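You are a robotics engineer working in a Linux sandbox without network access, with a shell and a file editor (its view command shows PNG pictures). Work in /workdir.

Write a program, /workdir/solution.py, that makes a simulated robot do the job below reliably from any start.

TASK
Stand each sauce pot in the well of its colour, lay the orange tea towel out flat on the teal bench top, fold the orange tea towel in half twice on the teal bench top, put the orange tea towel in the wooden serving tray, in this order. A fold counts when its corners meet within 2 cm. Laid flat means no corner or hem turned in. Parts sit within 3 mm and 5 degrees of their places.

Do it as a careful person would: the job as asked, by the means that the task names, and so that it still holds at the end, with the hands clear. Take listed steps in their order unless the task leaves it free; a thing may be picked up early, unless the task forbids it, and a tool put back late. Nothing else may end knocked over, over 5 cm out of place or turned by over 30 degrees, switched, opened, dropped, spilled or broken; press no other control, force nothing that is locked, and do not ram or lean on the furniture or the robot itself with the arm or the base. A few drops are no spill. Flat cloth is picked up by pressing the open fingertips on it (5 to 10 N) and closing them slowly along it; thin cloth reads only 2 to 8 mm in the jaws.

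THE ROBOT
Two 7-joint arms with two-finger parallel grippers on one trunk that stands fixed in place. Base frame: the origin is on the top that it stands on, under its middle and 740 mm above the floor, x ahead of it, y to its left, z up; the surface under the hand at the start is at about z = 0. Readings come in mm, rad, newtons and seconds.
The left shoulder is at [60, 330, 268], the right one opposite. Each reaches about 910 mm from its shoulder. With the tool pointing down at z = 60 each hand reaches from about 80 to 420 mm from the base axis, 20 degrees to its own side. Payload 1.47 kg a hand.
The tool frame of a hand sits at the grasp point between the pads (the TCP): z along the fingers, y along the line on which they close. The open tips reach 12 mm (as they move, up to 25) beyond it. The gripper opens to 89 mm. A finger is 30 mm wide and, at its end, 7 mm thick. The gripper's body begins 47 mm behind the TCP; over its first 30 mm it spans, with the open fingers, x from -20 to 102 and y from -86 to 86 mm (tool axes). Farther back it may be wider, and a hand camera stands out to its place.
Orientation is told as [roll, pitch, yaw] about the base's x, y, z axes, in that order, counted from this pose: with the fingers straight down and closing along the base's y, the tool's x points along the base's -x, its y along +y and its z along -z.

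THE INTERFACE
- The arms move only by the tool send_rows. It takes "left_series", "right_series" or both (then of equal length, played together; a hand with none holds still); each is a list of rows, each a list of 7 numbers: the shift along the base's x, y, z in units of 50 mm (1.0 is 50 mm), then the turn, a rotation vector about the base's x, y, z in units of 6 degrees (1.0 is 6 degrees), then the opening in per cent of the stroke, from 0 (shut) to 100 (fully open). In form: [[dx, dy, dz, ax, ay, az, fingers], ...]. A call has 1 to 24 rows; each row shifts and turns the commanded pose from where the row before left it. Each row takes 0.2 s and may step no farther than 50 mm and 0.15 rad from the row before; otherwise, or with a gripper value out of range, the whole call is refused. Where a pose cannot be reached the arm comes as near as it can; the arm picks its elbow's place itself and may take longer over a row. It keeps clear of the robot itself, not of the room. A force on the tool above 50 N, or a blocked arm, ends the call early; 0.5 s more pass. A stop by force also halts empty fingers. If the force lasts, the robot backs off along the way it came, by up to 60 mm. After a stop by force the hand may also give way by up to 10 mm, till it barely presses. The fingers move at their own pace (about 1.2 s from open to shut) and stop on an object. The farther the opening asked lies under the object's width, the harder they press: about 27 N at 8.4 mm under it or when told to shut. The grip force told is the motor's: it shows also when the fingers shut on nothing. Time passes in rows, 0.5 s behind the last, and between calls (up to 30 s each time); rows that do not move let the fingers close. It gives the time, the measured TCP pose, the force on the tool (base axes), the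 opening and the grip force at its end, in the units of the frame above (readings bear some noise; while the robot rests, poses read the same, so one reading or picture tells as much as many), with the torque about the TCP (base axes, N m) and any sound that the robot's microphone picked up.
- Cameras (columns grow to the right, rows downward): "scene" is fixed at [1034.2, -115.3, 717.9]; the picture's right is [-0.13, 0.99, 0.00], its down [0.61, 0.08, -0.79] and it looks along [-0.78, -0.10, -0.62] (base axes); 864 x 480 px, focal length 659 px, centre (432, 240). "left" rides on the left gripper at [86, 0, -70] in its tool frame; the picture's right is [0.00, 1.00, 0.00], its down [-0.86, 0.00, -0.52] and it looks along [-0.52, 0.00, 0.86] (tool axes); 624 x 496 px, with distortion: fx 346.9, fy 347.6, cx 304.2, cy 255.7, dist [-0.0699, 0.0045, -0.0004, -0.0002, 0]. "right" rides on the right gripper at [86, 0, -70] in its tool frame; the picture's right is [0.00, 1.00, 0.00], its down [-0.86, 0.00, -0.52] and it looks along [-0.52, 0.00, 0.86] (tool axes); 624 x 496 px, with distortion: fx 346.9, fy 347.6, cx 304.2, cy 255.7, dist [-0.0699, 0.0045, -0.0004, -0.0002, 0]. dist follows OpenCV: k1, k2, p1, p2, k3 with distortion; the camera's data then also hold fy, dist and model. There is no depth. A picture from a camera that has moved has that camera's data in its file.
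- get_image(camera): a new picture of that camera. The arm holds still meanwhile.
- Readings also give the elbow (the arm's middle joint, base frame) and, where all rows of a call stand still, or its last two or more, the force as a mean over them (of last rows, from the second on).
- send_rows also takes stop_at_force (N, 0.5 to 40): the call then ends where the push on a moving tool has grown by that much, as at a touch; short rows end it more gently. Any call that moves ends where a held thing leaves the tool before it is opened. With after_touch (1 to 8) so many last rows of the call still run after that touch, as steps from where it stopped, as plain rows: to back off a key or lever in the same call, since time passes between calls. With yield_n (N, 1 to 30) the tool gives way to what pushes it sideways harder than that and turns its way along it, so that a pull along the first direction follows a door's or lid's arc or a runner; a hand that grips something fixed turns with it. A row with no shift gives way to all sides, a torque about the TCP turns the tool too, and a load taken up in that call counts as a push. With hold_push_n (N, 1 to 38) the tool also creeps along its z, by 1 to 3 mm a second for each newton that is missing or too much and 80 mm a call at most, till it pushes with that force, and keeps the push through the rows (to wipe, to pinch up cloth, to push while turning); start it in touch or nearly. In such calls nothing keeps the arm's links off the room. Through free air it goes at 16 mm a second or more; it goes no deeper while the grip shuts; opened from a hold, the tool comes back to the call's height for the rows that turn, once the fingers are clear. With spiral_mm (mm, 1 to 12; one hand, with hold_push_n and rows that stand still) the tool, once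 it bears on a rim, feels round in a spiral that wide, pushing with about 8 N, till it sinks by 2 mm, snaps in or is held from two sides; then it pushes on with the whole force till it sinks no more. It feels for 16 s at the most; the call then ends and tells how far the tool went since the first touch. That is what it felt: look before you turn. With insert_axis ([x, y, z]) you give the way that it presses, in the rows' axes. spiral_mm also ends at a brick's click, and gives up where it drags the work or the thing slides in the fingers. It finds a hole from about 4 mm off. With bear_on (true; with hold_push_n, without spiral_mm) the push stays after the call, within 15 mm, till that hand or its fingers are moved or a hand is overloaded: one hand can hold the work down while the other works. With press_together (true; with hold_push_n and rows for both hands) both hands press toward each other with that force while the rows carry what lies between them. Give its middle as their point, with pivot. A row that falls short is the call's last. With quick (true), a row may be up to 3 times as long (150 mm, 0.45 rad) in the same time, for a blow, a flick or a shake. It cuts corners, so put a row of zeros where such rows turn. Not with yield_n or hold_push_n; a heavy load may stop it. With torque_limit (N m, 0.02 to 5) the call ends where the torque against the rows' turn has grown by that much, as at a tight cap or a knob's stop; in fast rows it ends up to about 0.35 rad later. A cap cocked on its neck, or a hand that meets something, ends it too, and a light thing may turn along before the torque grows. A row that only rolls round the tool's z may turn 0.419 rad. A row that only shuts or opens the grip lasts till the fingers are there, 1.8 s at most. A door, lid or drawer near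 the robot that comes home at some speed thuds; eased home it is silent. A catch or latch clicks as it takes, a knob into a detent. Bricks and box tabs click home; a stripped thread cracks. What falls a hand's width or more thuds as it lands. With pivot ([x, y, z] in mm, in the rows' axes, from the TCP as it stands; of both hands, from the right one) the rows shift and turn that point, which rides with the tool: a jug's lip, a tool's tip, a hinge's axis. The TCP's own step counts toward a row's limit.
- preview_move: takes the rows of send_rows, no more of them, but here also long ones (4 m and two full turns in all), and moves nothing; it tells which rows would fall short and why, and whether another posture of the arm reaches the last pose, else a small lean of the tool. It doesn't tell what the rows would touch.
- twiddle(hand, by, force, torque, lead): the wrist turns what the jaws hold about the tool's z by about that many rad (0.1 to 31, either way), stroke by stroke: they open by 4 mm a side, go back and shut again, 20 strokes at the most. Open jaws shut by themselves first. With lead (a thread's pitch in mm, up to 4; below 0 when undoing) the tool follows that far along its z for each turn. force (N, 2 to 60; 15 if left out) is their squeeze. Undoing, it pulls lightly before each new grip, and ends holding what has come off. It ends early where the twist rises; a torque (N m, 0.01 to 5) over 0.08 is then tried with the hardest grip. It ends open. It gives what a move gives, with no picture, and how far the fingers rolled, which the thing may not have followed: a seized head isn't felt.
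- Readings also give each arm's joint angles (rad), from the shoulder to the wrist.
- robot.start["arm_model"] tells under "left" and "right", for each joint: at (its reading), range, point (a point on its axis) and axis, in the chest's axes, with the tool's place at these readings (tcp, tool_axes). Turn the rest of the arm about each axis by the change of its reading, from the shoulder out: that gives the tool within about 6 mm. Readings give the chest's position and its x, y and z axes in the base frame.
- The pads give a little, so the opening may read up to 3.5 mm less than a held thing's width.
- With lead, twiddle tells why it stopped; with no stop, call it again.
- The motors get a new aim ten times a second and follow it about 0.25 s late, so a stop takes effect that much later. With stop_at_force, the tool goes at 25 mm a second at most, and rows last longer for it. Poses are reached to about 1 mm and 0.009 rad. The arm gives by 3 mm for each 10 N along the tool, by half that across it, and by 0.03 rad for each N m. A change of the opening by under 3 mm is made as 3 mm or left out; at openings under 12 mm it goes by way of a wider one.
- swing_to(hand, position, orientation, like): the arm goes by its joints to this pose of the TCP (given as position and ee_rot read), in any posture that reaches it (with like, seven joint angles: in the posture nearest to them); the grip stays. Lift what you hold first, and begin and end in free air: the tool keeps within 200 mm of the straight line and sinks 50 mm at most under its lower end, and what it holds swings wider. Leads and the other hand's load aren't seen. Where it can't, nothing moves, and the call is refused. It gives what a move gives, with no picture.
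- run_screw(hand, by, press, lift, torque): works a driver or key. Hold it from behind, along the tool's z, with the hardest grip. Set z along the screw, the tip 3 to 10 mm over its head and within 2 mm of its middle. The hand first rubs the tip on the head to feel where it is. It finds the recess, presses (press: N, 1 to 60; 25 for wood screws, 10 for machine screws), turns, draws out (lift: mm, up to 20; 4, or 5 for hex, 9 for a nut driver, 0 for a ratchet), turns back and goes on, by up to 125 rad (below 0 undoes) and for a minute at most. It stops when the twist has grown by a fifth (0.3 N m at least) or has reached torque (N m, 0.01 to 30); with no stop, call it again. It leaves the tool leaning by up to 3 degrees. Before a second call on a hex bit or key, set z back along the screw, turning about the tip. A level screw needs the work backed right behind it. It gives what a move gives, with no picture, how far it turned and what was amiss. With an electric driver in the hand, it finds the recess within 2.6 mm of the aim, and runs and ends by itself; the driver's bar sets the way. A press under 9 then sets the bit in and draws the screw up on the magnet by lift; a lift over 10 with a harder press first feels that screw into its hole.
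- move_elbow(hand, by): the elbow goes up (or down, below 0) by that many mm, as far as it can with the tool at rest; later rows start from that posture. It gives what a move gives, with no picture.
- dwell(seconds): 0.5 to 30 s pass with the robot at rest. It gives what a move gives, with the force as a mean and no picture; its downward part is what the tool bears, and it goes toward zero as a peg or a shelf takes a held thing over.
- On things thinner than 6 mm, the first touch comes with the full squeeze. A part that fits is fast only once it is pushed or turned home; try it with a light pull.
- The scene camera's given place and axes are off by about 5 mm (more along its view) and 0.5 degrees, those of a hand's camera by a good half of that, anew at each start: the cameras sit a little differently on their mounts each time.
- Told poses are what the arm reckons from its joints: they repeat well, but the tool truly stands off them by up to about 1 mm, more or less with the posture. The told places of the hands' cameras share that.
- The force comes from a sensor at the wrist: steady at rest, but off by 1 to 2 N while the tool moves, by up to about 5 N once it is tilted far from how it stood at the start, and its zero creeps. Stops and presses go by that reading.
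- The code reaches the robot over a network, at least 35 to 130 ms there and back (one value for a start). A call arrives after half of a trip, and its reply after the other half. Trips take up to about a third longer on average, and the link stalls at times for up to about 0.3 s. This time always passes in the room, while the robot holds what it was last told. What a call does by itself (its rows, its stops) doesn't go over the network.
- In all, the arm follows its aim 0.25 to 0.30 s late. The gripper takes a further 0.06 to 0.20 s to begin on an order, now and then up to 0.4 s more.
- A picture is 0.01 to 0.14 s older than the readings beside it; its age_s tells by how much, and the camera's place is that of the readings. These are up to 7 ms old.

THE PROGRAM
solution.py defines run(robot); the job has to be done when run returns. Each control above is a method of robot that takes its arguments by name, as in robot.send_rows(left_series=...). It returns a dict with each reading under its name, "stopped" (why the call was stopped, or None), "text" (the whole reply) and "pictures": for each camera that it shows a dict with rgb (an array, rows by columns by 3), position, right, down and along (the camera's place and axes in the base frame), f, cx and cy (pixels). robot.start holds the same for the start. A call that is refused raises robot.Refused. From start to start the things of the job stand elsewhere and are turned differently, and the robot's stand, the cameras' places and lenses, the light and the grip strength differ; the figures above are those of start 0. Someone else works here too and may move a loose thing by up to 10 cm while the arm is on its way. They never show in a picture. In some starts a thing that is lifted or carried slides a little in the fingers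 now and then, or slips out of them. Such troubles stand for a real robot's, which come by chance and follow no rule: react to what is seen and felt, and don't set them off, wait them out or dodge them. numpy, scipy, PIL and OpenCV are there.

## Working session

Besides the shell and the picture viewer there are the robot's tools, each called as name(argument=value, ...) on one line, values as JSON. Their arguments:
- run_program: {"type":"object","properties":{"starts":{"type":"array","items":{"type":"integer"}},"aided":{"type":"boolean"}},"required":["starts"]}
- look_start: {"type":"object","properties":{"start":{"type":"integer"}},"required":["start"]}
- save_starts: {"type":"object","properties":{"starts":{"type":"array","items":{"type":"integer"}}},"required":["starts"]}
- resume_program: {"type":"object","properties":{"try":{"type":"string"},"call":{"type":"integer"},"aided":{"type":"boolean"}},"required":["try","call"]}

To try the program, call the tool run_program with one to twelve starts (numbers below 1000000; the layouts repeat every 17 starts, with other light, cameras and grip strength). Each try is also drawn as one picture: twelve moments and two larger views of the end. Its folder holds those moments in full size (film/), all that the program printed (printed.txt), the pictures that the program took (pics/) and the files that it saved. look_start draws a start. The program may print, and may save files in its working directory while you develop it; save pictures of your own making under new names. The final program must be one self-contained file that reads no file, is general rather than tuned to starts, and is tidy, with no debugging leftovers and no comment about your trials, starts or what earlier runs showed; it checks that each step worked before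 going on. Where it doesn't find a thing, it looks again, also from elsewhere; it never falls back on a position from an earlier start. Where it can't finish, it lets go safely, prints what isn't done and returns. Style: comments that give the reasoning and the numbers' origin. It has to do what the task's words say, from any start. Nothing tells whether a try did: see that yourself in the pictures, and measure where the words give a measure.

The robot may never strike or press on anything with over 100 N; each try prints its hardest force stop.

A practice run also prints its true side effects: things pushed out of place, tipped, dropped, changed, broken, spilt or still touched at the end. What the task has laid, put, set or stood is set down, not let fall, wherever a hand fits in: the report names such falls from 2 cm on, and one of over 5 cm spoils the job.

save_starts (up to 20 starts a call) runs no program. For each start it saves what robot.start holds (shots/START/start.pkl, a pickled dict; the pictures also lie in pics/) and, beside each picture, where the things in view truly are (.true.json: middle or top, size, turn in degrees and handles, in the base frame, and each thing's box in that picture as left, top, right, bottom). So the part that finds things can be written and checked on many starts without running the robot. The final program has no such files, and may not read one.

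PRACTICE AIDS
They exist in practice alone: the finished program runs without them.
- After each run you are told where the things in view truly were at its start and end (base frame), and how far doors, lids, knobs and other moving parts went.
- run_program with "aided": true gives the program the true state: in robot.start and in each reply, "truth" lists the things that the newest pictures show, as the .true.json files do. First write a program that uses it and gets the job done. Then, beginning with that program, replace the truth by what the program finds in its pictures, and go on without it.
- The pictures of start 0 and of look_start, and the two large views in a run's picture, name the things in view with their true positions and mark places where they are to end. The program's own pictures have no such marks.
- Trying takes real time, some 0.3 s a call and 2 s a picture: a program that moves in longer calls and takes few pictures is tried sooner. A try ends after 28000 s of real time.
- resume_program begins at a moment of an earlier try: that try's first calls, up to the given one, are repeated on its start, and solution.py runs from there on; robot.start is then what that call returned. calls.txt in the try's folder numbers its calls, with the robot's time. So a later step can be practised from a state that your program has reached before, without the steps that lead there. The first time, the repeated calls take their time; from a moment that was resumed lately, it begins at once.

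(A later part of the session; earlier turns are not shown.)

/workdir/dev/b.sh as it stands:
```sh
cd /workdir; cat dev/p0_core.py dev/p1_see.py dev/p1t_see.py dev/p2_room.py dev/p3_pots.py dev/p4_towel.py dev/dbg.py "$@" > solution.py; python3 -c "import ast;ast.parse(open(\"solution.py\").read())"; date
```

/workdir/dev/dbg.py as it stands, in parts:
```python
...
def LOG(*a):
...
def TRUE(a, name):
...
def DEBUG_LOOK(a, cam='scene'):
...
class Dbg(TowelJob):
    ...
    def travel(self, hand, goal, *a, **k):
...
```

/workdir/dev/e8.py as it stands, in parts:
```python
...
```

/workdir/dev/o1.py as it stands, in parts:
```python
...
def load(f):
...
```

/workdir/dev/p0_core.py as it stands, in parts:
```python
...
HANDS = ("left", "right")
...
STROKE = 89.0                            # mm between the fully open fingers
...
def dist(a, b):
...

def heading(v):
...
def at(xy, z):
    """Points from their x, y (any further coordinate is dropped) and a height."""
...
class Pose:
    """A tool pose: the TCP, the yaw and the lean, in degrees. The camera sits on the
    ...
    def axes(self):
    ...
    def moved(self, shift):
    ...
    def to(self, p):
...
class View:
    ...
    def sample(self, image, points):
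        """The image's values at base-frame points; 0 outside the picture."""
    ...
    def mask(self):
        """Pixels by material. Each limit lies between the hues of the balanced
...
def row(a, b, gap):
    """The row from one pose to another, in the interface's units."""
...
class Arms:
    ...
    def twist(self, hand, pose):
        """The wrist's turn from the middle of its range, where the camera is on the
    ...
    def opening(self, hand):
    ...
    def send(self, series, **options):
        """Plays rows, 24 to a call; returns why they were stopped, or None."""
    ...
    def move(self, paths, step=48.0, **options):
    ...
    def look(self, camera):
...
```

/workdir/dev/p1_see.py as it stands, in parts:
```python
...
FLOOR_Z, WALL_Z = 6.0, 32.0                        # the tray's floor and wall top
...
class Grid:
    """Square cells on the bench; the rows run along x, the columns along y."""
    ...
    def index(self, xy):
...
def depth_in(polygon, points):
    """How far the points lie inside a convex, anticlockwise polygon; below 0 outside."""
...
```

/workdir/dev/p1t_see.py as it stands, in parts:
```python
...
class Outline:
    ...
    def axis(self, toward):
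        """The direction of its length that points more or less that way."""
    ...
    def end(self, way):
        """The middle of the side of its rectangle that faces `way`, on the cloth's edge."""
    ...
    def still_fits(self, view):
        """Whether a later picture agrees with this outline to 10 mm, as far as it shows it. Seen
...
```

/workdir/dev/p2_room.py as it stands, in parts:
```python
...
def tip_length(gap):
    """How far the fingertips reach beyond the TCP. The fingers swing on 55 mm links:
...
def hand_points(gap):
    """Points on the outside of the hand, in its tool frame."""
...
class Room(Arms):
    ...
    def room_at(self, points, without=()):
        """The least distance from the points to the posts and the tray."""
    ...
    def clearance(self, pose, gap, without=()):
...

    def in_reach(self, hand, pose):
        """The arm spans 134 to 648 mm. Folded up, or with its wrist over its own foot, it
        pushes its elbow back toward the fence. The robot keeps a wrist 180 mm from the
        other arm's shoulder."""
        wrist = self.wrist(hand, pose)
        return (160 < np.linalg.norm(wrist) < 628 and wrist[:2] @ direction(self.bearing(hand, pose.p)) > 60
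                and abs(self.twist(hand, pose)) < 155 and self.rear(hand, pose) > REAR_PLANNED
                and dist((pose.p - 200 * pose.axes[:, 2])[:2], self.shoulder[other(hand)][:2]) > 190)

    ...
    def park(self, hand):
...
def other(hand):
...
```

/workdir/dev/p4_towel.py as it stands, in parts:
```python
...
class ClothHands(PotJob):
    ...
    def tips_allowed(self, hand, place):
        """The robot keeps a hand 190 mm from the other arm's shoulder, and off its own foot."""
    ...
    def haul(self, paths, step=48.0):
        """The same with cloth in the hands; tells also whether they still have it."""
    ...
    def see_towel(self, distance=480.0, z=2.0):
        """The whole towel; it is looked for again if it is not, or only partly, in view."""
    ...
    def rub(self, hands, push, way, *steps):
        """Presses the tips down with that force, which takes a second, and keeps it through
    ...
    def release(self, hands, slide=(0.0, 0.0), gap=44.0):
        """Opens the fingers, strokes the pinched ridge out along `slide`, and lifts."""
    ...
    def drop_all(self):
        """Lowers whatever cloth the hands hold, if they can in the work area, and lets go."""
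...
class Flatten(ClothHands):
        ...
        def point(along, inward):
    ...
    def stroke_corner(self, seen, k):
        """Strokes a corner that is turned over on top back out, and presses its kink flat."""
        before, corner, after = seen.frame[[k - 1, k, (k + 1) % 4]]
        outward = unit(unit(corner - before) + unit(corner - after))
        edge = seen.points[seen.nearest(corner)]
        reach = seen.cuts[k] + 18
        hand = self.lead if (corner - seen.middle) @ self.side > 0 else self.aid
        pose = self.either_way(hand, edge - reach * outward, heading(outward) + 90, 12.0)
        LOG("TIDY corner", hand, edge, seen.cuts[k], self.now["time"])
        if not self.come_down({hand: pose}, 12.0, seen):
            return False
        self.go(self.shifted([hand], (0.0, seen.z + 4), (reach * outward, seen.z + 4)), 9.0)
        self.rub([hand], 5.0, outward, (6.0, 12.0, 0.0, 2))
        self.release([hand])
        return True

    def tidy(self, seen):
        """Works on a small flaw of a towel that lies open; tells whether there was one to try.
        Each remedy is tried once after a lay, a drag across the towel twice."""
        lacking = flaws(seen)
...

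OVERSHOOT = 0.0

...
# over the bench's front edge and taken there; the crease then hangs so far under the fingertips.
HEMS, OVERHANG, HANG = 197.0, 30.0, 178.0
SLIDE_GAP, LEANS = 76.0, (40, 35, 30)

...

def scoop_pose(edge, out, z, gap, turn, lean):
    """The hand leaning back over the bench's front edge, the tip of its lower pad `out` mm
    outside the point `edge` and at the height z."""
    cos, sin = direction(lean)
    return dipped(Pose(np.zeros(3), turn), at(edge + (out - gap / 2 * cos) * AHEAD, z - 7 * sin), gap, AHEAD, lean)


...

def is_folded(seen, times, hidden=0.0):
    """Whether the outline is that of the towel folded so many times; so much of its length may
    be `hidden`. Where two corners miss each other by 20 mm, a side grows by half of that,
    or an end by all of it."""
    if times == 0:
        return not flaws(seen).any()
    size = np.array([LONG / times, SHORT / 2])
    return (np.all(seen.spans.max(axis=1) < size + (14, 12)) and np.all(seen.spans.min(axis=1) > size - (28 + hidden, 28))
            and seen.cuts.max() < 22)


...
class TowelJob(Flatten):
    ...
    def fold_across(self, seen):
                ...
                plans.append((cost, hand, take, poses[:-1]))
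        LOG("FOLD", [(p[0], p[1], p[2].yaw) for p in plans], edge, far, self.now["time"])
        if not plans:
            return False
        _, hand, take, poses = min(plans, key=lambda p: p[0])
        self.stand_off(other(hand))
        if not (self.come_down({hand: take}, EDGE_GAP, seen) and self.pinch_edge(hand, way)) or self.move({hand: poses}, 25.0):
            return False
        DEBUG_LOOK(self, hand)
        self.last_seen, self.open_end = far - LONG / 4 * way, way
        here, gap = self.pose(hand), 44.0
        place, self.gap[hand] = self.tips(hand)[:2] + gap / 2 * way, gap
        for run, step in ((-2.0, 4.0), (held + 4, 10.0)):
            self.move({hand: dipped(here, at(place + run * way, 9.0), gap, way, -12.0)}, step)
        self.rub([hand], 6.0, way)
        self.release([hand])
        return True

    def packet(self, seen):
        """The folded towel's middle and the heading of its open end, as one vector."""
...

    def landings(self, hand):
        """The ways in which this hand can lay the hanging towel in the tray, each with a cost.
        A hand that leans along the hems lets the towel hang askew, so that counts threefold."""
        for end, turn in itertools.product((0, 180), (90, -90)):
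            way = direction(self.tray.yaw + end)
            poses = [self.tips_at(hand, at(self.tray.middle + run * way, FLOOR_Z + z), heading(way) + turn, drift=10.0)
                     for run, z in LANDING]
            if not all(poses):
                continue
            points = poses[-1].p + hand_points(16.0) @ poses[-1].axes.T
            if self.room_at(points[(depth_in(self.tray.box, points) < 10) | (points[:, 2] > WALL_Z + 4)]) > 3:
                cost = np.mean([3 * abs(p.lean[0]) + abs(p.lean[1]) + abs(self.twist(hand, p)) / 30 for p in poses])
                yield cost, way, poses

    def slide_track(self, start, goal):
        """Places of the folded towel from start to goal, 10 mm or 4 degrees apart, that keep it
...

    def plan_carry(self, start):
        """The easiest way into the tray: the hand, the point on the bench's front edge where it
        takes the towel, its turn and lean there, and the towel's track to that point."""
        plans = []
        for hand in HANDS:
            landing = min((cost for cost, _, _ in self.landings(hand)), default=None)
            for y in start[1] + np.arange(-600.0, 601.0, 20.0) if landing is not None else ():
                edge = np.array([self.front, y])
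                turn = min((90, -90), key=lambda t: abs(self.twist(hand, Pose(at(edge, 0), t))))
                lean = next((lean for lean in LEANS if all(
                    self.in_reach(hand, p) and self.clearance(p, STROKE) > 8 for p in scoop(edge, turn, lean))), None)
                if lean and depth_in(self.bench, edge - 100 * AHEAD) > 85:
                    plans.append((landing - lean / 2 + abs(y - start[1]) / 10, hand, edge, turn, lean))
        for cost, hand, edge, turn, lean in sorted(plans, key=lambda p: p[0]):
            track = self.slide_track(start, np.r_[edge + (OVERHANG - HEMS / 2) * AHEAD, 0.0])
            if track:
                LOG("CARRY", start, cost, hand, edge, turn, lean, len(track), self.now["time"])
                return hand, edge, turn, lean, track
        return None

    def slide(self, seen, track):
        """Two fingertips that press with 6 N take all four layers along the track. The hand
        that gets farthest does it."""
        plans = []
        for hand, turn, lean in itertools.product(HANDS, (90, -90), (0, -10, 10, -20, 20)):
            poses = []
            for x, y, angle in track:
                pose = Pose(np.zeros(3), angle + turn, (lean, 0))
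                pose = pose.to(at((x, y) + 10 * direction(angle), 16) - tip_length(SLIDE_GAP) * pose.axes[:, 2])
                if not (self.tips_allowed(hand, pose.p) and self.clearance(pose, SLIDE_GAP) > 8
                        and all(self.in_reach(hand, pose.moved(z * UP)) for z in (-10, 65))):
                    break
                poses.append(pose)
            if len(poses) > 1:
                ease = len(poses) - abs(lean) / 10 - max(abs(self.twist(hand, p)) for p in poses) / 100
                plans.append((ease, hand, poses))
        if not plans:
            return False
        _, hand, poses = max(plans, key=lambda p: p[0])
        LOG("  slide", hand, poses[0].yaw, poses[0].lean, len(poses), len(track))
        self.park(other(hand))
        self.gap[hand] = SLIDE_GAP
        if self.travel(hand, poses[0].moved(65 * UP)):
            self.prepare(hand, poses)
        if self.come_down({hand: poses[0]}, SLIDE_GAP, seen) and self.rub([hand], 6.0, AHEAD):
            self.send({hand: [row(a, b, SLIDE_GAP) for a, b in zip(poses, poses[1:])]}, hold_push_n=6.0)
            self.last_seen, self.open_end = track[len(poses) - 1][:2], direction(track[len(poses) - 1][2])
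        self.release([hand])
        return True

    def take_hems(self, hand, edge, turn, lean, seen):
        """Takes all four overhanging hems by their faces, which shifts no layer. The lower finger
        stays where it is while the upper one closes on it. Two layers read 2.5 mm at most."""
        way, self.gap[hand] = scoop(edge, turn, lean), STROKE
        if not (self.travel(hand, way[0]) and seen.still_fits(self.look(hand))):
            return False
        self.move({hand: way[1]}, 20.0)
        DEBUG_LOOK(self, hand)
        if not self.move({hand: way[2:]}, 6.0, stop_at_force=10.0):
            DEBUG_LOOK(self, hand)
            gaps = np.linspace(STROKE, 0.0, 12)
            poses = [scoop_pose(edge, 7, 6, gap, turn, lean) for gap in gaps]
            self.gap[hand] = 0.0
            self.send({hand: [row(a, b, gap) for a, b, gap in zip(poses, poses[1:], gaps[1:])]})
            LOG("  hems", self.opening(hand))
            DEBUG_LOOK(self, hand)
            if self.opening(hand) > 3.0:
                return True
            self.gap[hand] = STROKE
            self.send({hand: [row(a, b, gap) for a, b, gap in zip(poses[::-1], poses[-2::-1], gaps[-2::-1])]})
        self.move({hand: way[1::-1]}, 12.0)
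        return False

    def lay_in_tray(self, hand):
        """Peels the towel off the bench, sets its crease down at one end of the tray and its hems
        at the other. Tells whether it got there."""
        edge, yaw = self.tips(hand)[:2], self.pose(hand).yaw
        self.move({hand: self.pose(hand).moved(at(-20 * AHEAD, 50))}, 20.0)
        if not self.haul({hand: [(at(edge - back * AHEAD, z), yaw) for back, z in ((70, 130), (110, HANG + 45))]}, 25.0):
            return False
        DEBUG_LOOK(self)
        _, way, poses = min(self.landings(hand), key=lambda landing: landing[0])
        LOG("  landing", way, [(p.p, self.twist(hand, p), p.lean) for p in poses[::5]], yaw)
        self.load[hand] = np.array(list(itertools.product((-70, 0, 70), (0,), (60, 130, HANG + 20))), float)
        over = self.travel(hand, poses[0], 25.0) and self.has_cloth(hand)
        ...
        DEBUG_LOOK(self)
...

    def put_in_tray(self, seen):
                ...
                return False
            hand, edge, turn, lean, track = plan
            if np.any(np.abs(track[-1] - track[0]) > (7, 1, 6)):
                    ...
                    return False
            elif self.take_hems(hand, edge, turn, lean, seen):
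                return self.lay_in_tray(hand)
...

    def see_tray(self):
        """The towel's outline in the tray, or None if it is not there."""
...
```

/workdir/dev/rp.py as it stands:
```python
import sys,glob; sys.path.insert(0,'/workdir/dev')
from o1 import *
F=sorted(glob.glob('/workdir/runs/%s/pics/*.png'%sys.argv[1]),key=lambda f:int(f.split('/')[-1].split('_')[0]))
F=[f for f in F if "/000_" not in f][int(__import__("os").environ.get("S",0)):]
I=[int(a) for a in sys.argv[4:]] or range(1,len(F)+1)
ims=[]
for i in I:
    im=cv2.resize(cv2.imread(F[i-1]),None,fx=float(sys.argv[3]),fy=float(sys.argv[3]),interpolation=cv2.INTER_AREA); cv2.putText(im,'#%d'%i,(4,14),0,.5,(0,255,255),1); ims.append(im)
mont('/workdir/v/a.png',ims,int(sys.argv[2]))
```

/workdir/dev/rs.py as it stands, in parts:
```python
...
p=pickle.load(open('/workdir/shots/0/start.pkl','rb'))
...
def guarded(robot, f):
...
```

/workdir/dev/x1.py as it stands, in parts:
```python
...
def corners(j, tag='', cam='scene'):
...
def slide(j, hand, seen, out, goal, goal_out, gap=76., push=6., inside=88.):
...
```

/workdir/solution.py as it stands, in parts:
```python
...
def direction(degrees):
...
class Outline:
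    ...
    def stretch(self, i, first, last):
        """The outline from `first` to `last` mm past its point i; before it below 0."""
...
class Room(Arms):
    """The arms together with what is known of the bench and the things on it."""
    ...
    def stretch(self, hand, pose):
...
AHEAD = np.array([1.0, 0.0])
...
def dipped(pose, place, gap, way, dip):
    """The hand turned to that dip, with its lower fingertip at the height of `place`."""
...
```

View /workdir/v/a.png

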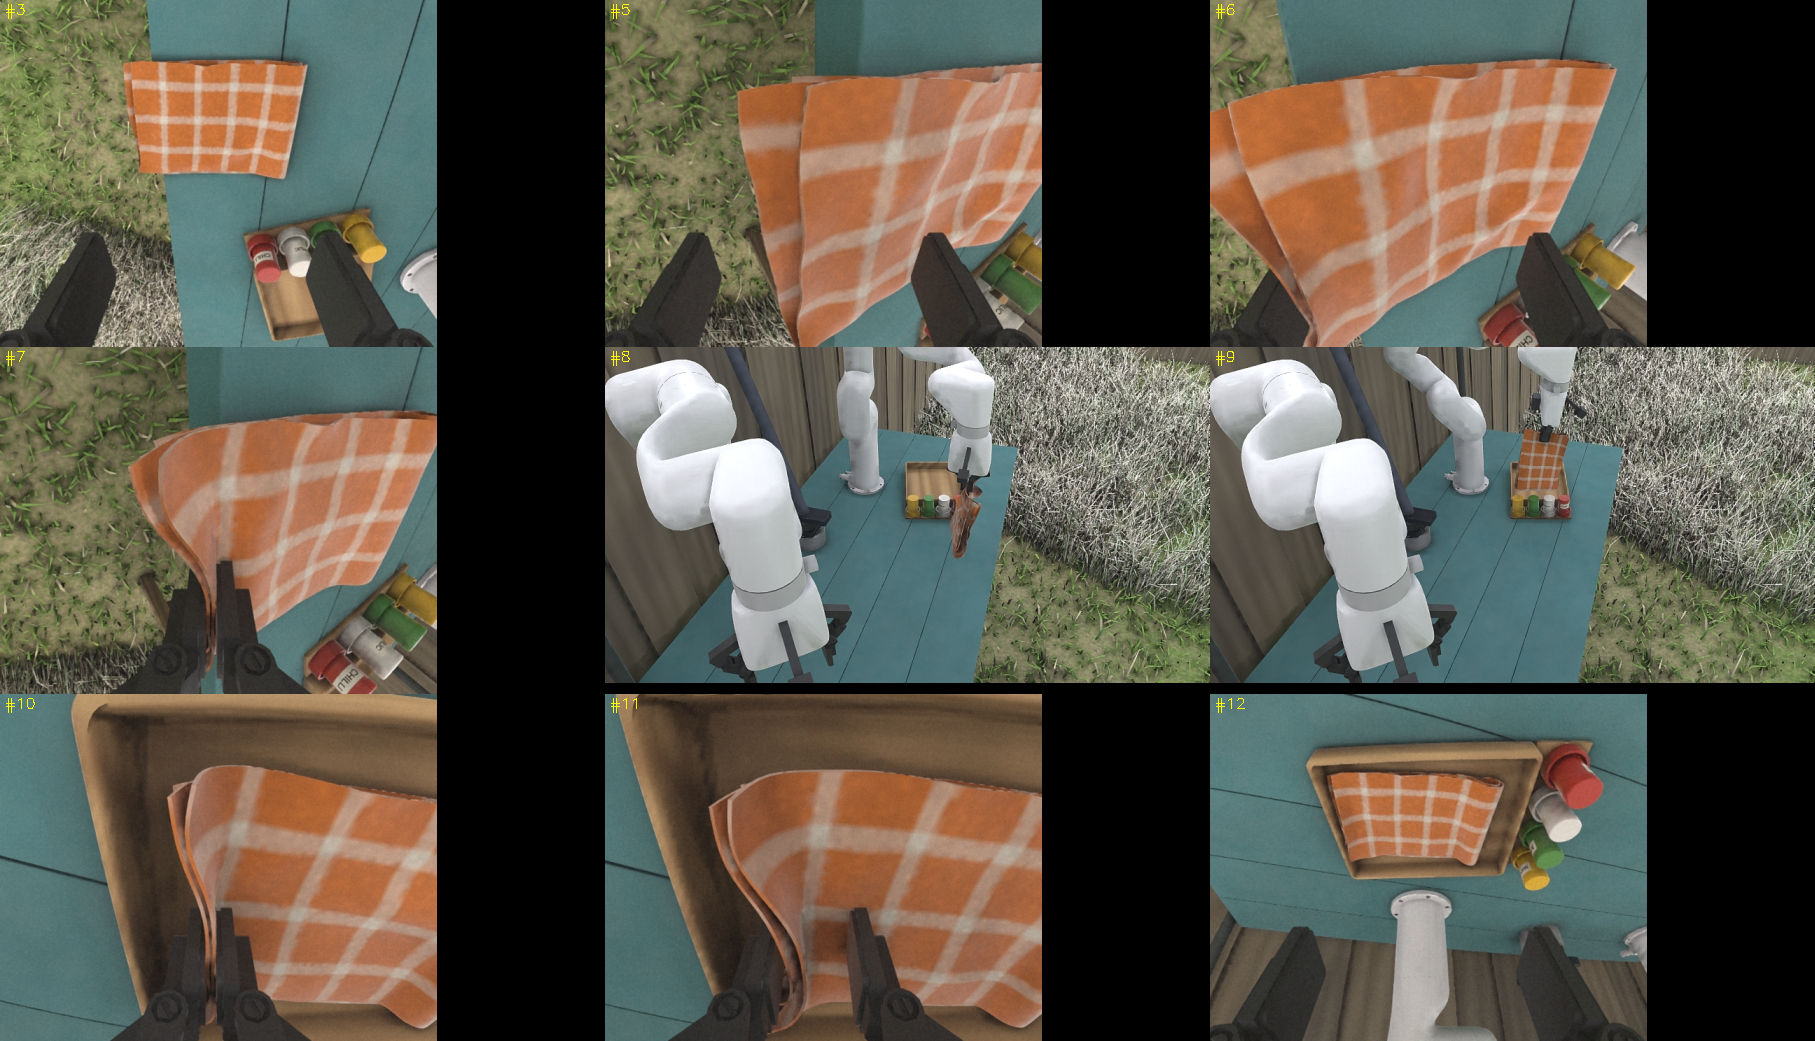

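```bash
cd /workdir; python3 - <<'EOF'
s=open('dev/p4_towel.py').read()
s=s.replace('''    def landings(self, hand):''','''    def pat(self, hems, out, floor=0.0):
        """A grip leaves the upper hems curled up by as much as 20 mm. The open fingers stroke
        both corners out and press them down, which lasts."""
        for hand, turn, lean in itertools.product(sorted(HANDS, key=lambda h: dist(hems, self.shoulder[h][:2])), (0, 180), (0, 10, -10, 20, -20)):
            pose = Pose(np.zeros(3), heading(out) + turn, (lean, 0))
            poses = [pose.to(at(hems - back * out, floor + z + abs(lean) / 4) - tip_length(STROKE) * pose.axes[:, 2])
                     for back, z in ((65, 80), (65, 14), (20, 11))]
            if all(self.tips_allowed(hand, p.p) and self.in_reach(hand, p) and self.room_in_tray(p, STROKE) > 3 for p in poses):
                self.park(other(hand))
                self.gap[hand] = STROKE
                if self.travel(hand, poses[0]):
                    self.move({hand: poses[1]}, 20.0)
                    self.move({hand: poses[2]}, 9.0)
                    self.rub([hand], 7.0, out)
                    self.release([hand])
                    LOG("  pat", hand, turn, lean)
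                    DEBUG_LOOK(self, hand)
                    return

    def room_in_tray(self, pose, gap):
        """The hand's clearance, where its fingers may reach into the tray."""
        points = pose.p + hand_points(gap) @ pose.axes.T
        return self.room_at(points[(depth_in(self.tray.box, points) < 10) | (points[:, 2] > WALL_Z + 4)])

    def landings(self, hand):''')
s=s.replace('''            if not all(poses):
                continue
            points = poses[-1].p + hand_points(16.0) @ poses[-1].axes.T
            if self.room_at(points[(depth_in(self.tray.box, points) < 10) | (points[:, 2] > WALL_Z + 4)]) > 3:
''','''            if all(poses) and self.room_in_tray(poses[-1], 16.0) > 3:
''')
s=s.replace('''        DEBUG_LOOK(self, hand)
        self.release([hand])
        return True

    def put_in_tray''','''        self.release([hand])
        DEBUG_LOOK(self, hand)
        self.pat(self.tray.middle + (HEMS / 2 + 3) * way, way, FLOOR_Z)
        return True

    def put_in_tray''')
s=s.replace('''        self.rub([hand], 6.0, way)
        self.release([hand])
        return True
''','''        self.rub([hand], 6.0, way)
        self.release([hand])
        self.pat(far, way)
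        return True
''')
s=s.replace("(40, 35, 30)","(40, 35, 30, 25)")
open('dev/p4_towel.py','w').write(s)
EOF
cat dev/xm2.py > dev/x1.py; cat >> dev/x1.py <<'EOF'
LEANS = (24,)
def exp(j):
    j.stand_pots = lambda: None
    j.last_seen = np.array([350., -143.]); j.open_end = Y
    seen = j.see_towel(330., 8.)
    out = seen.axis(Y); j.pat(seen.end(out), out)
    seen = j.see_towel(330., 8.)
    L = j.landings
    j.landings = lambda h: [l for l in L(h) if l[1][1] < 0]
    LOG('result', j.put_in_tray(seen))
    j.drop_all(); j.see_tray(); corners(j, 'end')
def run(robot): guarded(robot, exp)
EOF
python3 dev/rs.py dev/x1.py 059_start35:554.7
```

```text
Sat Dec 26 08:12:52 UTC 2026
059_start35 ['348', '554.7', 's', 'get_image']
```

resume_program(try="059_start35", call=348, aided=true)

```text
start 35: the program ran to its end; ended at 652 s after 61 calls; force stops 0; side effects: none; picture: runs/066_start35/film.png
truly, at the start (base frame, mm): wooden serving tray middle [299.0, 352.0, 16.0], turned -164.0 degrees; chilli sauce pot middle [142.0, -191.0, 30.0], turned -109.0 degrees; garlic sauce pot middle [49.0, 97.0, 30.0], turned -7.0 degrees; mint sauce pot middle [134.0, 53.0, 30.0], turned 180.0 degrees; mango sauce pot middle [367.0, 42.0, 30.0], turned 150.0 degrees; orange tea towel middle [406.0, -228.0, 25.0], its own corners [[474.0, -292.0, 16.0], [384.0, -271.0, 1.0], [428.0, -193.0, 27.0], [475.0, -288.0, 44.0]], 19% lying open; teal bench top top [200.0, 100.0, 0.0], turned 90.0 degrees; serving tray top [290.0, 381.0, 6.0], turned -164.0 degrees
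truly, at the end (base frame, mm): wooden serving tray middle [299.0, 351.0, 16.0], turned -164.0 degrees; chilli sauce pot middle [403.0, 251.0, 36.0], turned 38.0 degrees; garlic sauce pot middle [358.0, 238.0, 36.0], turned -22.0 degrees; mint sauce pot middle [311.0, 224.0, 36.0], turned -129.0 degrees; mango sauce pot middle [264.0, 211.0, 36.0], turned -161.0 degrees; orange tea towel middle [313.0, 395.0, 19.0], its own corners [[403.0, 398.0, 9.0], [402.0, 297.0, 19.0], [364.0, 355.0, 11.0], [402.0, 403.0, 12.0]], 32% lying open; teal bench top top [200.0, 100.0, 0.0], turned 90.0 degrees; serving tray top [290.0, 381.0, 6.0], turned -164.0 degrees
```

```bash
cd /workdir; cut -c1-260 runs/066_start35/log.txt; S=1 python3 dev/rp.py 066_start35 4 0.6
```

```text
area 1 [365,-248] 19.6 0.109
  pic #1 right t 560 (0.251 ([352,-143] 91 [206,146]) [199,136] [205,143] [6.2,4.1,1.9,1.5] 1) {26 [[413,-50,1],[415,-58,16],[414,-41,3],[417,-56,2]] 0.26}
  pat right 0 0
  scene #2 12 {25 [[413,-49,1],[417,-51,13],[414,-40,2],[418,-56,2]] 0.26} (39.7 88.8)
  pic #3 right t 578 (0.25 ([351,-141] 90.9 [204,147]) [200,137] [203,143] [5.7,3.6,1.9,1.0] 1) {25 [[413,-49,1],[417,-51,13],[414,-40,2],[418,-56,2]] 0.26}
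CARRY [351,-144,91] 25.5 left [551,-4] 90 24 30 578
  slide left 181 [0.0,0.0] 30 30
  pic #5 left t 604 (0.206 ([470,-1] 0 [172,147]) [160,136] [172,144] [5.1,13.6,3.1,0.4] 0.765) {25 [[573,-69,-11],[576,-72,4],[583,-70,-9],[568,-73,-4]] 0.26}
  front 550
CARRY [482,-1,0] 11.5 left [550,-1] 90 24 2 604
  scene #7 33 {25 [[573,-69,-11],[576,-72,4],[583,-70,-9],[568,-73,-4]] 0.26} (88.3 88.8)
  scene #8 35 {26 [[572,-68,-11],[574,-68,15],[583,-63,7],[569,-72,-4]] 0.25} (88.3 88.8)
  hems 7.3
  scene #9 37 {22 [[561,-69,-30],[590,-55,6],[586,-47,-14],[569,-72,-16]] 0.23} (7.3 88.8)
  scene #10 40 {243 [[563,-69,-29],[478,-54,236],[479,-48,218],[564,-70,-20]] 0.18} (6.8 88.8)
  landing [0.29,-0.96] (([264,490,258] -21 [11.2,4.3]) ([312,315,36] 20.4 [0.0,0.0])) 90
  scene #11 44 {255 [[404,397,10],[293,531,222],[287,527,213],[403,402,13]] 0.18} (6.5 88.8)
  scene #12 46 {50 [[403,397,9],[349,362,36],[347,363,14],[402,402,12]] 0.29} (6.5 88.8)
  scene #13 49 {53 [[403,397,9],[378,322,39],[361,370,17],[402,402,12]] 0.31} (29.7 88.8)
   swivel left 3.41 0.0687 0.827
  pat left 0 0
  scene #14 57 {45 [[403,398,9],[402,297,19],[364,355,11],[402,403,12]] 0.32} (88.8 88.8)
result True
  pic #15 left t 651 (0.28 ([301,393] 107 [242,170]) [186,95] [232,166] [1.7,8.9,3.1,4.7] -2.78) {45 [[403,398,9],[402,297,19],[364,355,11],[402,403,12]] 0.32}
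C end #16 [[403,398,9],[402,297,19],[364,355,11],[402,403,12]] 45 spread 106 (88.8 88.8) 651
```

View /workdir/v/a.png

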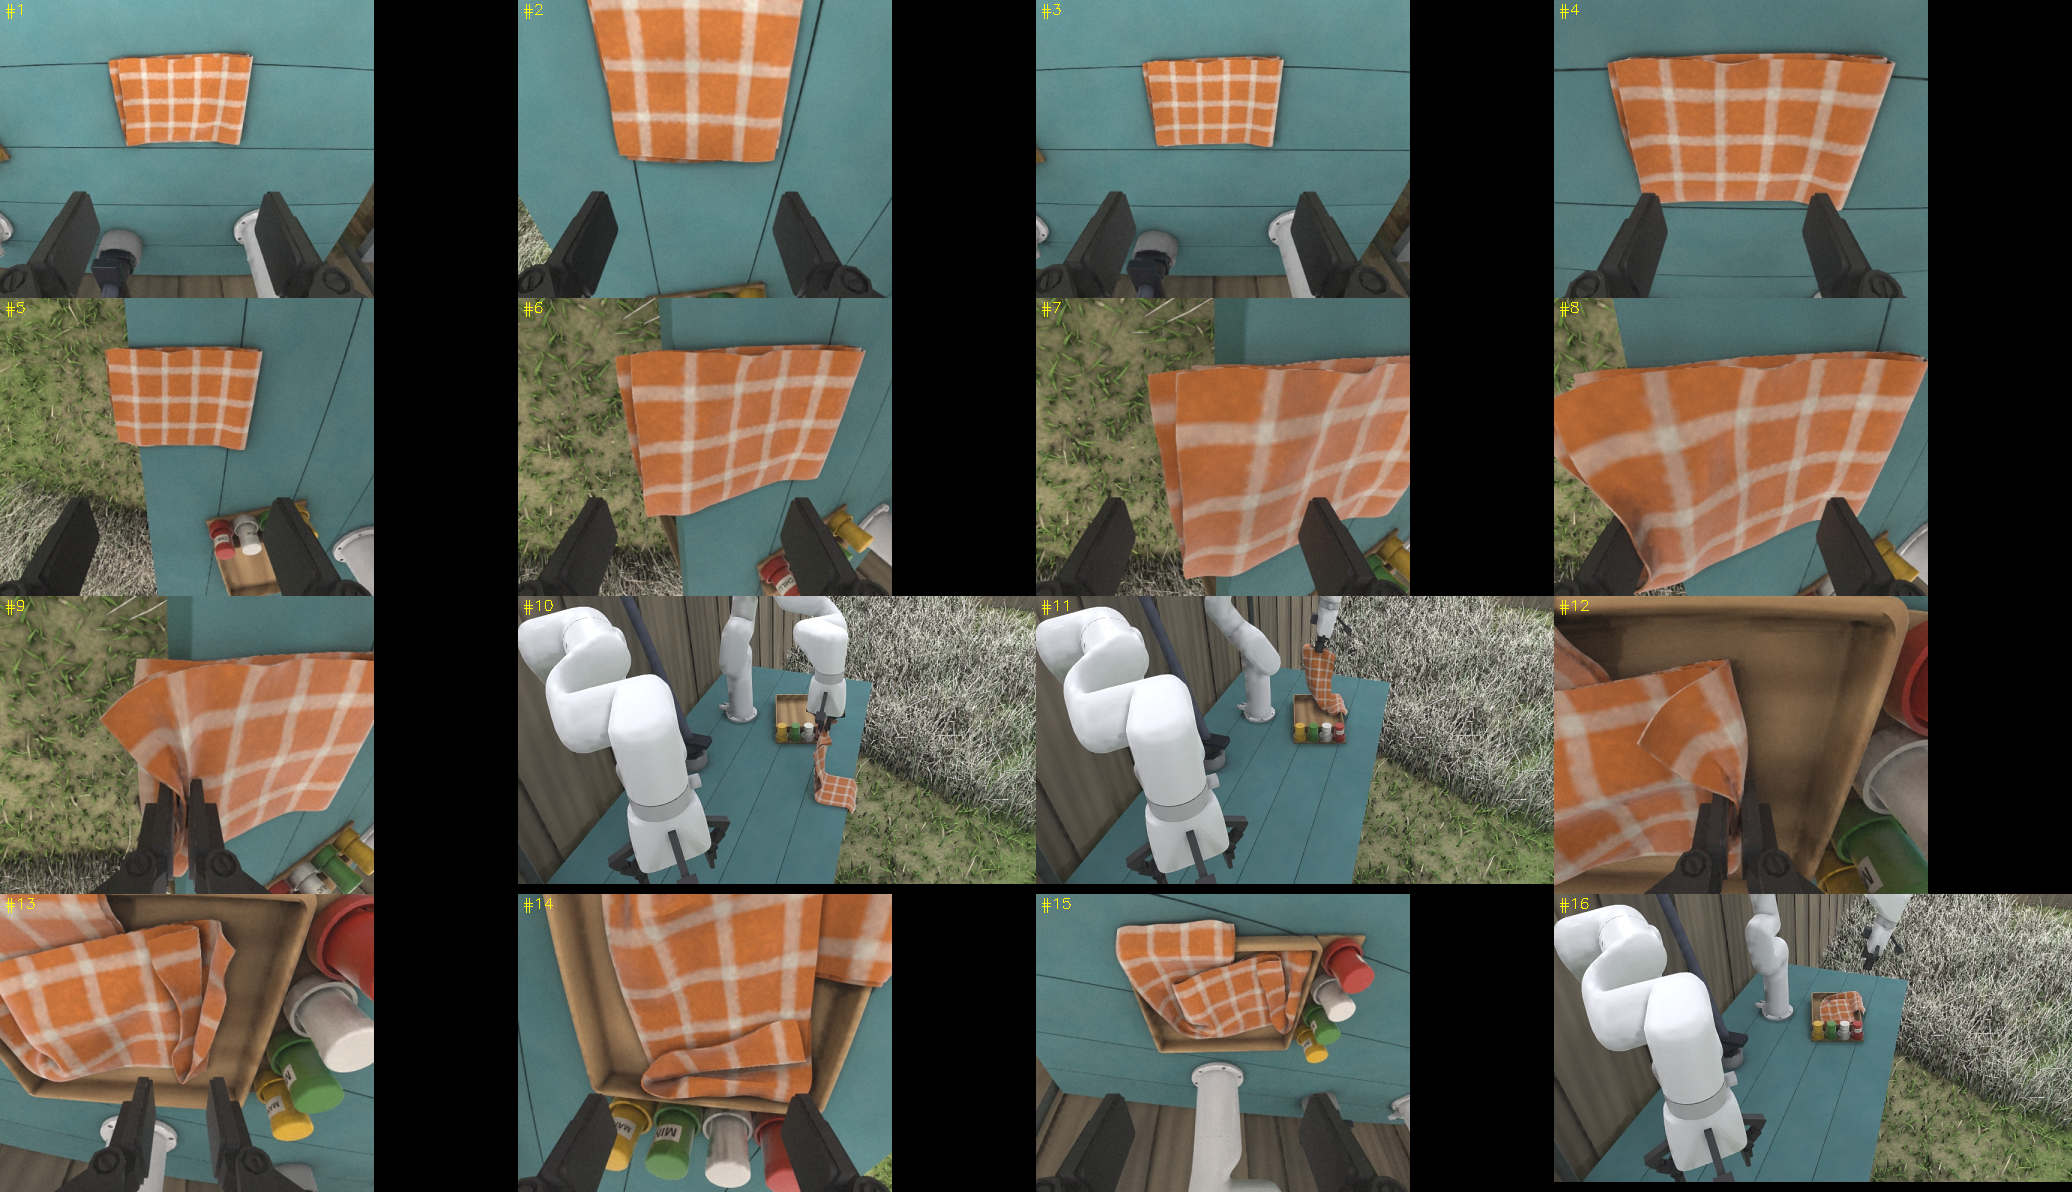

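```bash
cd /workdir; cat > /tmp/t.py <<'EOF'
import runpy, pickle, numpy as np
G=runpy.run_path('solution.py'); globals().update(G)
class R: start=pickle.load(open('shots/0/start.pkl','rb'))
j=Room(R)
def sp(edge,out,z,gap,turn,lean,skew):
    cos,sin=direction(lean)
    return dipped(Pose(np.zeros(3),turn,(skew,0)),at(edge+(out-gap/2*cos)*AHEAD,z-7*sin),gap,AHEAD,lean)
for skew in (0,-12):
  for dy in (0,100,200,250,300,340,380):
    edge=np.array([548.,330-dy])
    print(skew,dy,[max([l for l in range(10,70) if j.stretch('left',sp(edge,x,z,g,90,l,skew*(dy>0)))<636] or [0]) for x,z,g in ((48,40,89),(48,-20,89),(12,-40,89),(7,6,89),(7,6,0))])
EOF
python3 /tmp/t.py; grep -n "fall short\|falls short" -r runs/*/log.txt | head -0; grep -h "short" runs/033*/log.txt | cut -c1-330 | head -8
```

```text
0 0 [45, 45, 52, 54, 45]
0 100 [43, 43, 51, 52, 44]
0 200 [39, 39, 46, 48, 39]
0 250 [35, 36, 43, 44, 35]
0 300 [31, 31, 39, 40, 31]
0 340 [27, 27, 34, 36, 26]
0 380 [22, 23, 30, 31, 22]
-12 0 [45, 45, 52, 54, 45]
-12 100 [45, 45, 52, 54, 45]
-12 200 [42, 42, 49, 51, 42]
-12 250 [39, 39, 47, 48, 39]
-12 300 [36, 36, 43, 45, 36]
-12 340 [33, 33, 40, 42, 33]
-12 380 [29, 29, 36, 38, 29]
   short 109 ((right [17,-230,53] 396 [-42.0,0.0])) right hand would fall short: row 2 (row 2: the arm would meet the robot's body; short by 32.0 mm and 0.0 rad; no clear posture reaches the last pose from here)
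   short 137 ((right [14,-226,53] 427 [-42.0,0.0])) right hand would fall short: row 2 (row 2: the arm would meet the robot's body; short by 4.0 mm and 0.0 rad; no clear posture reaches the last pose from here; it does with the tool turned by [-0.07, -0.175, 0.175] rad about the base axes)
   short 164 ((right [16,-229,53] 407 [-42.0,0.0])) right hand would fall short: row 2 (row 2: the arm would meet the robot's body; short by 21.0 mm and 0.0 rad; no clear posture reaches the last pose from here)
   short 191 ((right [16,-228,53] 407 [-42.0,0.0])) right hand would fall short: row 2 (row 2: the arm would meet the robot's body; short by 21.0 mm and 0.0 rad; no clear posture reaches the last pose from here)
   short 219 ((right [16,-227,53] 417 [-42.0,0.0])) right hand would fall short: row 2 (row 2: the arm would meet the robot's body; short by 13.0 mm and 0.0 rad; no clear posture reaches the last pose from here)
   short 246 ((right [16,-229,53] 407 [-42.0,0.0])) right hand would fall short: row 2 (row 2: the arm would meet the robot's body; short by 23.0 mm and 0.0 rad; no clear posture reaches the last pose from here)
   short 273 ((right [15,-227,53] 417 [-42.0,0.0])) right hand would fall short: row 2 (row 2: the arm would meet the robot's body; short by 13.0 mm and 0.0 rad; no clear posture reaches the last pose from here; it does with the tool turned by [-0.454, -0.035, 0.244] rad about the base axes)
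   short 300 ((right [15,-227,53] 417 [-42.0,0.0])) right hand would fall short: row 2 (row 2: the arm would meet the robot's body; short by 13.0 mm and 0.0 rad; no clear posture reaches the last pose from here; it does with the tool turned by [-0.454, -0.035, 0.244] rad about the base axes)
```

```bash
cd /workdir; python3 - <<'EOF'
s=open('dev/p2_room.py').read()
s=s.replace("def in_reach(self, hand, pose):","def in_reach(self, hand, pose, far=628.0):").replace("np.linalg.norm(wrist) < 628 and","np.linalg.norm(wrist) < far and")
open('dev/p2_room.py','w').write(s)
s=open('dev/p4_towel.py').read()
a=s.index('def scoop_pose'); b=s.index('def is_folded')
s=s[:a]+s[b:]
s=s.replace("HEMS, OVERHANG, HANG = 197.0, 30.0, 178.0\nSLIDE_GAP, LEANS = 76.0, (40, 35, 30, 25)","HEMS, OVERHANG, HANG = 194.0, 32.0, 176.0\nSLIDE_GAP = 76.0\nMAX_LEAN = 48")
s=s.replace("OVERSHOOT = 0.0","OVERSHOOT = -5.0")
a=s.index('    def plan_carry'); b=s.index('    def slide(self')
s=s[:a]+'''    def scoop_pose(self, hand, edge, turn, out, z, gap=STROKE, upper=0.0):
        """The hand leaning back over the bench's front edge as far as the arm reaches, since a
        flat pad lifts hems where a steep one crumples them. The tip of its lower pad is `out` mm
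        beyond the point `edge` and at the height z, or higher to keep the other at `upper`."""
        for lean in range(MAX_LEAN, 21, -2):
            cos, sin = direction(lean)
            place = at(edge + (out - gap / 2 * cos) * AHEAD, max(z, upper - gap * sin) - 7 * sin)
            pose = dipped(Pose(np.zeros(3), turn), place, gap, AHEAD, lean)
            if self.in_reach(hand, pose, 634.0):
                return pose if self.clearance(pose, gap) > 8 else None
        return None

    def scoop(self, hand, edge, turn):
        """Way points that take the lower finger down past the overhanging hems, which droop by
        15 mm, well under them and up. The upper finger just clears the towel meanwhile."""
        stations = ((OVERHANG + 18, 40, 0), (OVERHANG + 18, -48, 24), (12, -48, 12), (7, 6, 0))
        return [self.scoop_pose(hand, edge, turn, out, z, upper=upper) for out, z, upper in stations]

    def plan_carry(self, start):
        """The easiest way into the tray: the hand, the point on the bench's front edge where it
        takes the towel, its turn there, and the towel's track to that point."""
        plans = []
        for hand in HANDS:
            landing = min((cost for cost, _, _ in self.landings(hand)), default=None)
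            for y in start[1] + np.arange(-600.0, 601.0, 20.0) if landing is not None else ():
                edge = np.array([self.front, y])
                turn = min((90, -90), key=lambda t: abs(self.twist(hand, Pose(at(edge, 0), t))))
                way = self.scoop(hand, edge, turn)
                if all(way) and depth_in(self.bench, edge - 100 * AHEAD) > 85:
                    lacking = max(0.0, 44 - abs(way[2].lean[1]))
                    plans.append((landing + lacking ** 2 / 2 + abs(y - start[1]) / 10, hand, edge, turn))
        for cost, hand, edge, turn in sorted(plans, key=lambda p: p[0]):
            track = self.slide_track(start, np.r_[edge + (OVERHANG - HEMS / 2) * AHEAD, 0.0])
            if track:
                LOG("CARRY", start, cost, hand, edge, turn, [p.lean[1] for p in self.scoop(hand, edge, turn)], len(track), self.now["time"])
                return hand, edge, turn, track
        return None

'''+s[b:]
a=s.index('    def take_hems'); b=s.index('    def lay_in_tray')
s=s[:a]+'''    def take_hems(self, hand, edge, turn, seen):
        """Takes all four overhanging hems by their faces, which shifts no layer, and draws them
        in over the bench. Four layers read 4 to 5 mm. But so may two that are doubled over, so
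        a look must also show that nothing is left hanging over the edge."""
        way, self.gap[hand] = self.scoop(hand, edge, turn), STROKE
        gaps = np.linspace(STROKE, 0.0, 12)
        poses = [self.scoop_pose(hand, edge, turn, 7, 6, gap) for gap in gaps]
        if not (all(poses) and self.travel(hand, way[0]) and seen.still_fits(self.look(hand))):
            return False

        def work_jaws(order):   # the lower finger stays where it is
            self.gap[hand] = gaps[order][-1]
            self.send({hand: [row(a, b, gap) for a, b, gap in zip(poses[order], poses[order][1:], gaps[order][1:])]})

        self.move({hand: way[1]}, 20.0)
        if not self.move({hand: way[2]}, 6.0, stop_at_force=12.0):
            DEBUG_LOOK(self, hand)
            self.move({hand: poses[0]}, 8.0)
            DEBUG_LOOK(self, hand)
            work_jaws(slice(None))
            LOG("  hems", self.opening(hand))
            DEBUG_LOOK(self, hand)
            if 3.0 < self.opening(hand) < 6.5:
                self.move({hand: poses[-1].moved(at(-45 * AHEAD, 60))}, 20.0)
                view = self.look(hand)
                beyond = Grid(edge + (4, -50), edge + (14, 50), 2.0).xy
                LOG("  left", "#%d" % self.pics, view.sample(view.mask["orange"], at(beyond, -4.0)).mean(), self.opening(hand), TRUE(self, "towel"))
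                if view.sample(view.mask["orange"], at(beyond, -4.0)).mean() < 0.2:
                    return True
                self.move({hand: poses[-1]}, 20.0)
            work_jaws(slice(None, None, -1))
        self.move({hand: way[1::-1]}, 12.0)
        return False

'''+s[b:]
s=s.replace('''        self.move({hand: self.pose(hand).moved(at(-20 * AHEAD, 50))}, 20.0)
        if not self.haul({hand: [(at(edge - back * AHEAD, z), yaw) for back, z in ((70, 130), (110, HANG + 45))]}, 25.0):''','''        if not self.haul({hand: [(at(edge - back * AHEAD, z), yaw) for back, z in ((35, 130), (70, HANG + 45))]}, 25.0):''')
s=s.replace("hand, edge, turn, lean, track = plan","hand, edge, turn, track = plan").replace("self.take_hems(hand, edge, turn, lean, seen)","self.take_hems(hand, edge, turn, seen)")
open('dev/p4_towel.py','w').write(s)
EOF
sh dev/b.sh dev/e8.py; export OMP_NUM_THREADS=1; for k in 0 1 5 9 10 11 12 13; do echo "== $k" $(M=a python3 dev/mock.py $k 2>&1 | tail -7 | grep -v "^area\|swings\|^LAND" | cut -c1-150); done
cat dev/xm2.py > dev/x1.py; cat >> dev/x1.py <<'EOF'
MAX_LEAN = 34
def exp(j):
    j.stand_pots = lambda: None
    j.last_seen = np.array([350., -143.]); j.open_end = Y
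    seen = j.see_towel(330., 8.)
    out = seen.axis(Y); j.pat(seen.end(out), out)
    seen = j.see_towel(330., 8.)
    L = j.landings
    j.landings = lambda h: [l for l in L(h) if l[1][1] < 0]
    LOG('result', j.put_in_tray(seen))
    j.drop_all(); j.see_tray(); corners(j, 'end')
def run(robot): guarded(robot, exp)
EOF
python3 dev/rs.py dev/x1.py 059_start35:554.7
```

```text
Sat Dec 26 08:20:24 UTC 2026
== 0 CARRY [381,-303,90] 2.85 right [539,-303] -90 (-46 -46 -48 -48) 30 10.4 slide right 180 [0.0,0.0] 30 30
== 1 CARRY [366,-148,90] 39.2 left [539,52] 90 (34 34 42 42) 30 10.4 slide left 180 [0.0,0.0] 30 30
== 5 CARRY [344,-40,90] 15 left [491,-40] 90 (34 34 42 42) 30 10.4 slide left 180 [0.0,0.0] 30 30
== 9 CARRY [366,-148,90] 27.3 left [539,52] 90 (34 34 42 42) 30 10.4 slide left 180 [0.0,0.0] 30 30
== 10 CARRY [351,-258,90] 88.6 left [539,-18] 90 (26 26 34 36) 32 10.4 slide left 180 [0.0,0.0] 32 32
== 11 CARRY [366,99,90] 3.72 left [539,99] 90 (38 38 44 46) 30 10.4 slide left 180 [0.0,0.0] 30 30
== 12 CARRY [314,-163,90] 2.01 right [491,-163] -90 (-48 -48 -48 -48) 30 10.4 slide left 180 [0.0,0.0] 30 30
== 13 CARRY [314,-230,90] 32.7 left [491,-30] 90 (34 36 42 44) 33 10.4 slide left 180 [0.0,0.0] 33 33
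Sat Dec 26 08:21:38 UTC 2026
059_start35 ['348', '554.7', 's', 'get_image']
```

resume_program(try="059_start35", call=348, aided=true)

```text
start 35: the program ran to its end; ended at 732 s after 118 calls; force stops 0; side effects: none; picture: runs/067_start35/film.png
truly, at the start (base frame, mm): wooden serving tray middle [299.0, 352.0, 16.0], turned -164.0 degrees; chilli sauce pot middle [142.0, -191.0, 30.0], turned -109.0 degrees; garlic sauce pot middle [49.0, 97.0, 30.0], turned -7.0 degrees; mint sauce pot middle [134.0, 53.0, 30.0], turned 180.0 degrees; mango sauce pot middle [367.0, 42.0, 30.0], turned 150.0 degrees; orange tea towel middle [406.0, -228.0, 25.0], its own corners [[474.0, -292.0, 16.0], [384.0, -271.0, 1.0], [428.0, -193.0, 27.0], [475.0, -288.0, 44.0]], 19% lying open; teal bench top top [200.0, 100.0, 0.0], turned 90.0 degrees; serving tray top [290.0, 381.0, 6.0], turned -164.0 degrees
truly, at the end (base frame, mm): wooden serving tray middle [299.0, 351.0, 16.0], turned -164.0 degrees; chilli sauce pot middle [403.0, 251.0, 36.0], turned 38.0 degrees; garlic sauce pot middle [358.0, 238.0, 36.0], turned -22.0 degrees; mint sauce pot middle [311.0, 224.0, 36.0], turned -129.0 degrees; mango sauce pot middle [264.0, 211.0, 36.0], turned -161.0 degrees; orange tea towel middle [500.0, -6.0, -1.0], its own corners [[554.0, -64.0, -33.0], [574.0, -71.0, -29.0], [565.0, -68.0, -46.0], [555.0, -66.0, -31.0]], 22% lying open; teal bench top top [200.0, 100.0, 0.0], turned 90.0 degrees; serving tray top [290.0, 381.0, 6.0], turned -164.0 degrees
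```

```bash
cd /workdir; cut -c1-230 runs/067_start35/log.txt; S=1 python3 dev/rp.py 067_start35 4 0.6 7 8 9 10 13 14 15 16
```

```text
area 1 [365,-248] 19.6 0.109
  pic #1 right t 559 (0.251 ([352,-143] 91 [206,146]) [199,137] [205,143] [5.3,4.3,1.3,1.8] 1) {26 [[413,-50,1],[415,-58,16],[414,-41,3],[417,-56,2]] 0.26}
  pat right 0 0
  scene #2 12 {25 [[413,-49,1],[417,-54,15],[414,-40,2],[418,-56,2]] 0.26} (39.7 88.8)
  pic #3 right t 577 (0.25 ([352,-142] 90 [205,146]) [201,137] [204,143] [5.2,3.1,1.0,1.0] 1) {25 [[413,-49,1],[417,-54,15],[414,-40,2],[418,-56,2]] 0.26}
CARRY [352,-147,90] 87.5 left [551,-7] 90 (26 26 34 34) 30 577
  slide left 180 [0.0,0.0] 30 30
   STOP 25 stopped in row 3 (left hand): the held thing left the tool; the commanded pose is now the measured one
  pic #5 left t 602 (0.194 ([472,-4] 179 [168,145]) [155,137] [162,144] [1.72,0.22,4.11,2.24] 0.764) {25 [[570,-65,-25],[579,-70,-4],[581,-67,-25],[565,-70,-17]] 0.25}
  front 550
CARRY [486,-4,-1] 73.5 left [550,-4] 90 (26 26 34 34) 2 602
  scene #7 35 {25 [[566,-65,-27],[578,-70,-5],[574,-66,-30],[563,-70,-18]] 0.24} (88.3 88.8)
  scene #8 37 {42 [[579,-52,-6],[579,-66,20],[588,-56,3],[572,-54,-2]] 0.24} (88.3 88.8)
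  hems 6.5
  scene #9 39 {48 [[575,-53,-12],[585,-67,40],[591,-57,11],[584,-54,11]] 0.24} (6.5 88.8)
  pic #10 left t 622 (0.189 ([479,-2] 0 [154,145]) [153,136] [154,143] [6.4,2.6,5.1,1.1] 0.749) {24 [[559,-61,-32],[585,-71,-23],[573,-70,-41],[561,-69,-26]] 0.24}
  front 550
CARRY [499,-2,0] 73.5 left [550,-2] 90 (26 26 34 34) 3 622
  slide left 90 [0.0,0.0] 3 3
  pic #12 left t 632 (0.201 ([474,-4] 0 [165,145]) [163,136] [164,143] [5.8,4.8,5.5,1.0] 0.754) {24 [[560,-61,-27],[581,-71,-13],[571,-69,-35],[560,-69,-22]] 0.25}
  front 550
CARRY [489,-4,0] 73.5 left [550,-4] 90 (26 26 34 34) 2 632
  scene #14 60 {24 [[559,-61,-28],[575,-71,-18],[568,-69,-37],[559,-69,-22]] 0.24} (88.3 88.8)
  scene #15 62 {35 [[570,-52,-15],[570,-64,18],[582,-58,-5],[570,-60,0]] 0.24} (88.3 88.8)
  hems 6.8
  scene #16 64 {41 [[581,-51,-10],[592,-49,21],[594,-40,0],[583,-45,3]] 0.22} (6.8 88.8)
  pic #17 left t 652 (0.182 ([481,1] 180 [151,145]) [145,136] [150,142] [3.0,0.4,5.7,1.9] 0.745) {21 [[553,-63,-34],[574,-71,-34],[565,-70,-49],[554,-65,-32]] 0.21}
  front 550
CARRY [505,1,0] 73.5 left [550,1] 90 (26 26 34 34) 4 652
  slide right -90 [0.0,0.0] 4 4
  pic #19 left t 681 (0.197 ([477,-2] 178 [163,145]) [159,137] [163,142] [6.8,1.3,4.9,5.1] 0.758) {21 [[556,-66,-29],[573,-70,-23],[563,-69,-42],[557,-68,-27]] 0.23}
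  front 549
CARRY [492,-3,-2] 73.5 left [549,-3] 90 (26 26 34 34) 2 681
  slide right -91.9 [0.0,0.0] 2 2
  pic #21 left t 708 (0.196 ([473,-1] 180 [166,145]) [155,137] [165,143] [2.8,0.98,4.98,1.44] 0.734) {21 [[562,-65,-24],[577,-68,-16],[568,-66,-37],[562,-67,-22]] 0.24}
  front 550
CARRY [488,-1,0] 73.5 left [550,-1] 90 (26 26 34 34) 2 708
  scene #23 105 {21 [[562,-65,-24],[577,-68,-16],[568,-66,-37],[562,-67,-22]] 0.24} (88.3 75.9)
  scene #24 107 {36 [[572,-54,-12],[582,-56,13],[581,-51,-14],[571,-55,-8]] 0.23} (88.3 75.9)
  hems 8.9
  scene #25 109 {41 [[581,-52,-10],[591,-56,19],[597,-47,-8],[585,-52,-4]] 0.22} (8.9 75.9)
  pic #26 left t 728 (0.187 ([481,0] 179 [154,145]) [150,137] [153,142] [4.9,1.0,5.8,2.3] 0.748) {21 [[554,-64,-33],[574,-71,-29],[565,-68,-46],[555,-66,-31]] 0.22}
  front 550
result False
  pic #27 left t 732 False {21 [[554,-64,-33],[574,-71,-29],[565,-68,-46],[555,-66,-31]] 0.22}
C end #28 [[554,-64,-33],[574,-71,-29],[565,-68,-46],[555,-66,-31]] 21 spread 21.6 (88.8 75.9) 732
```

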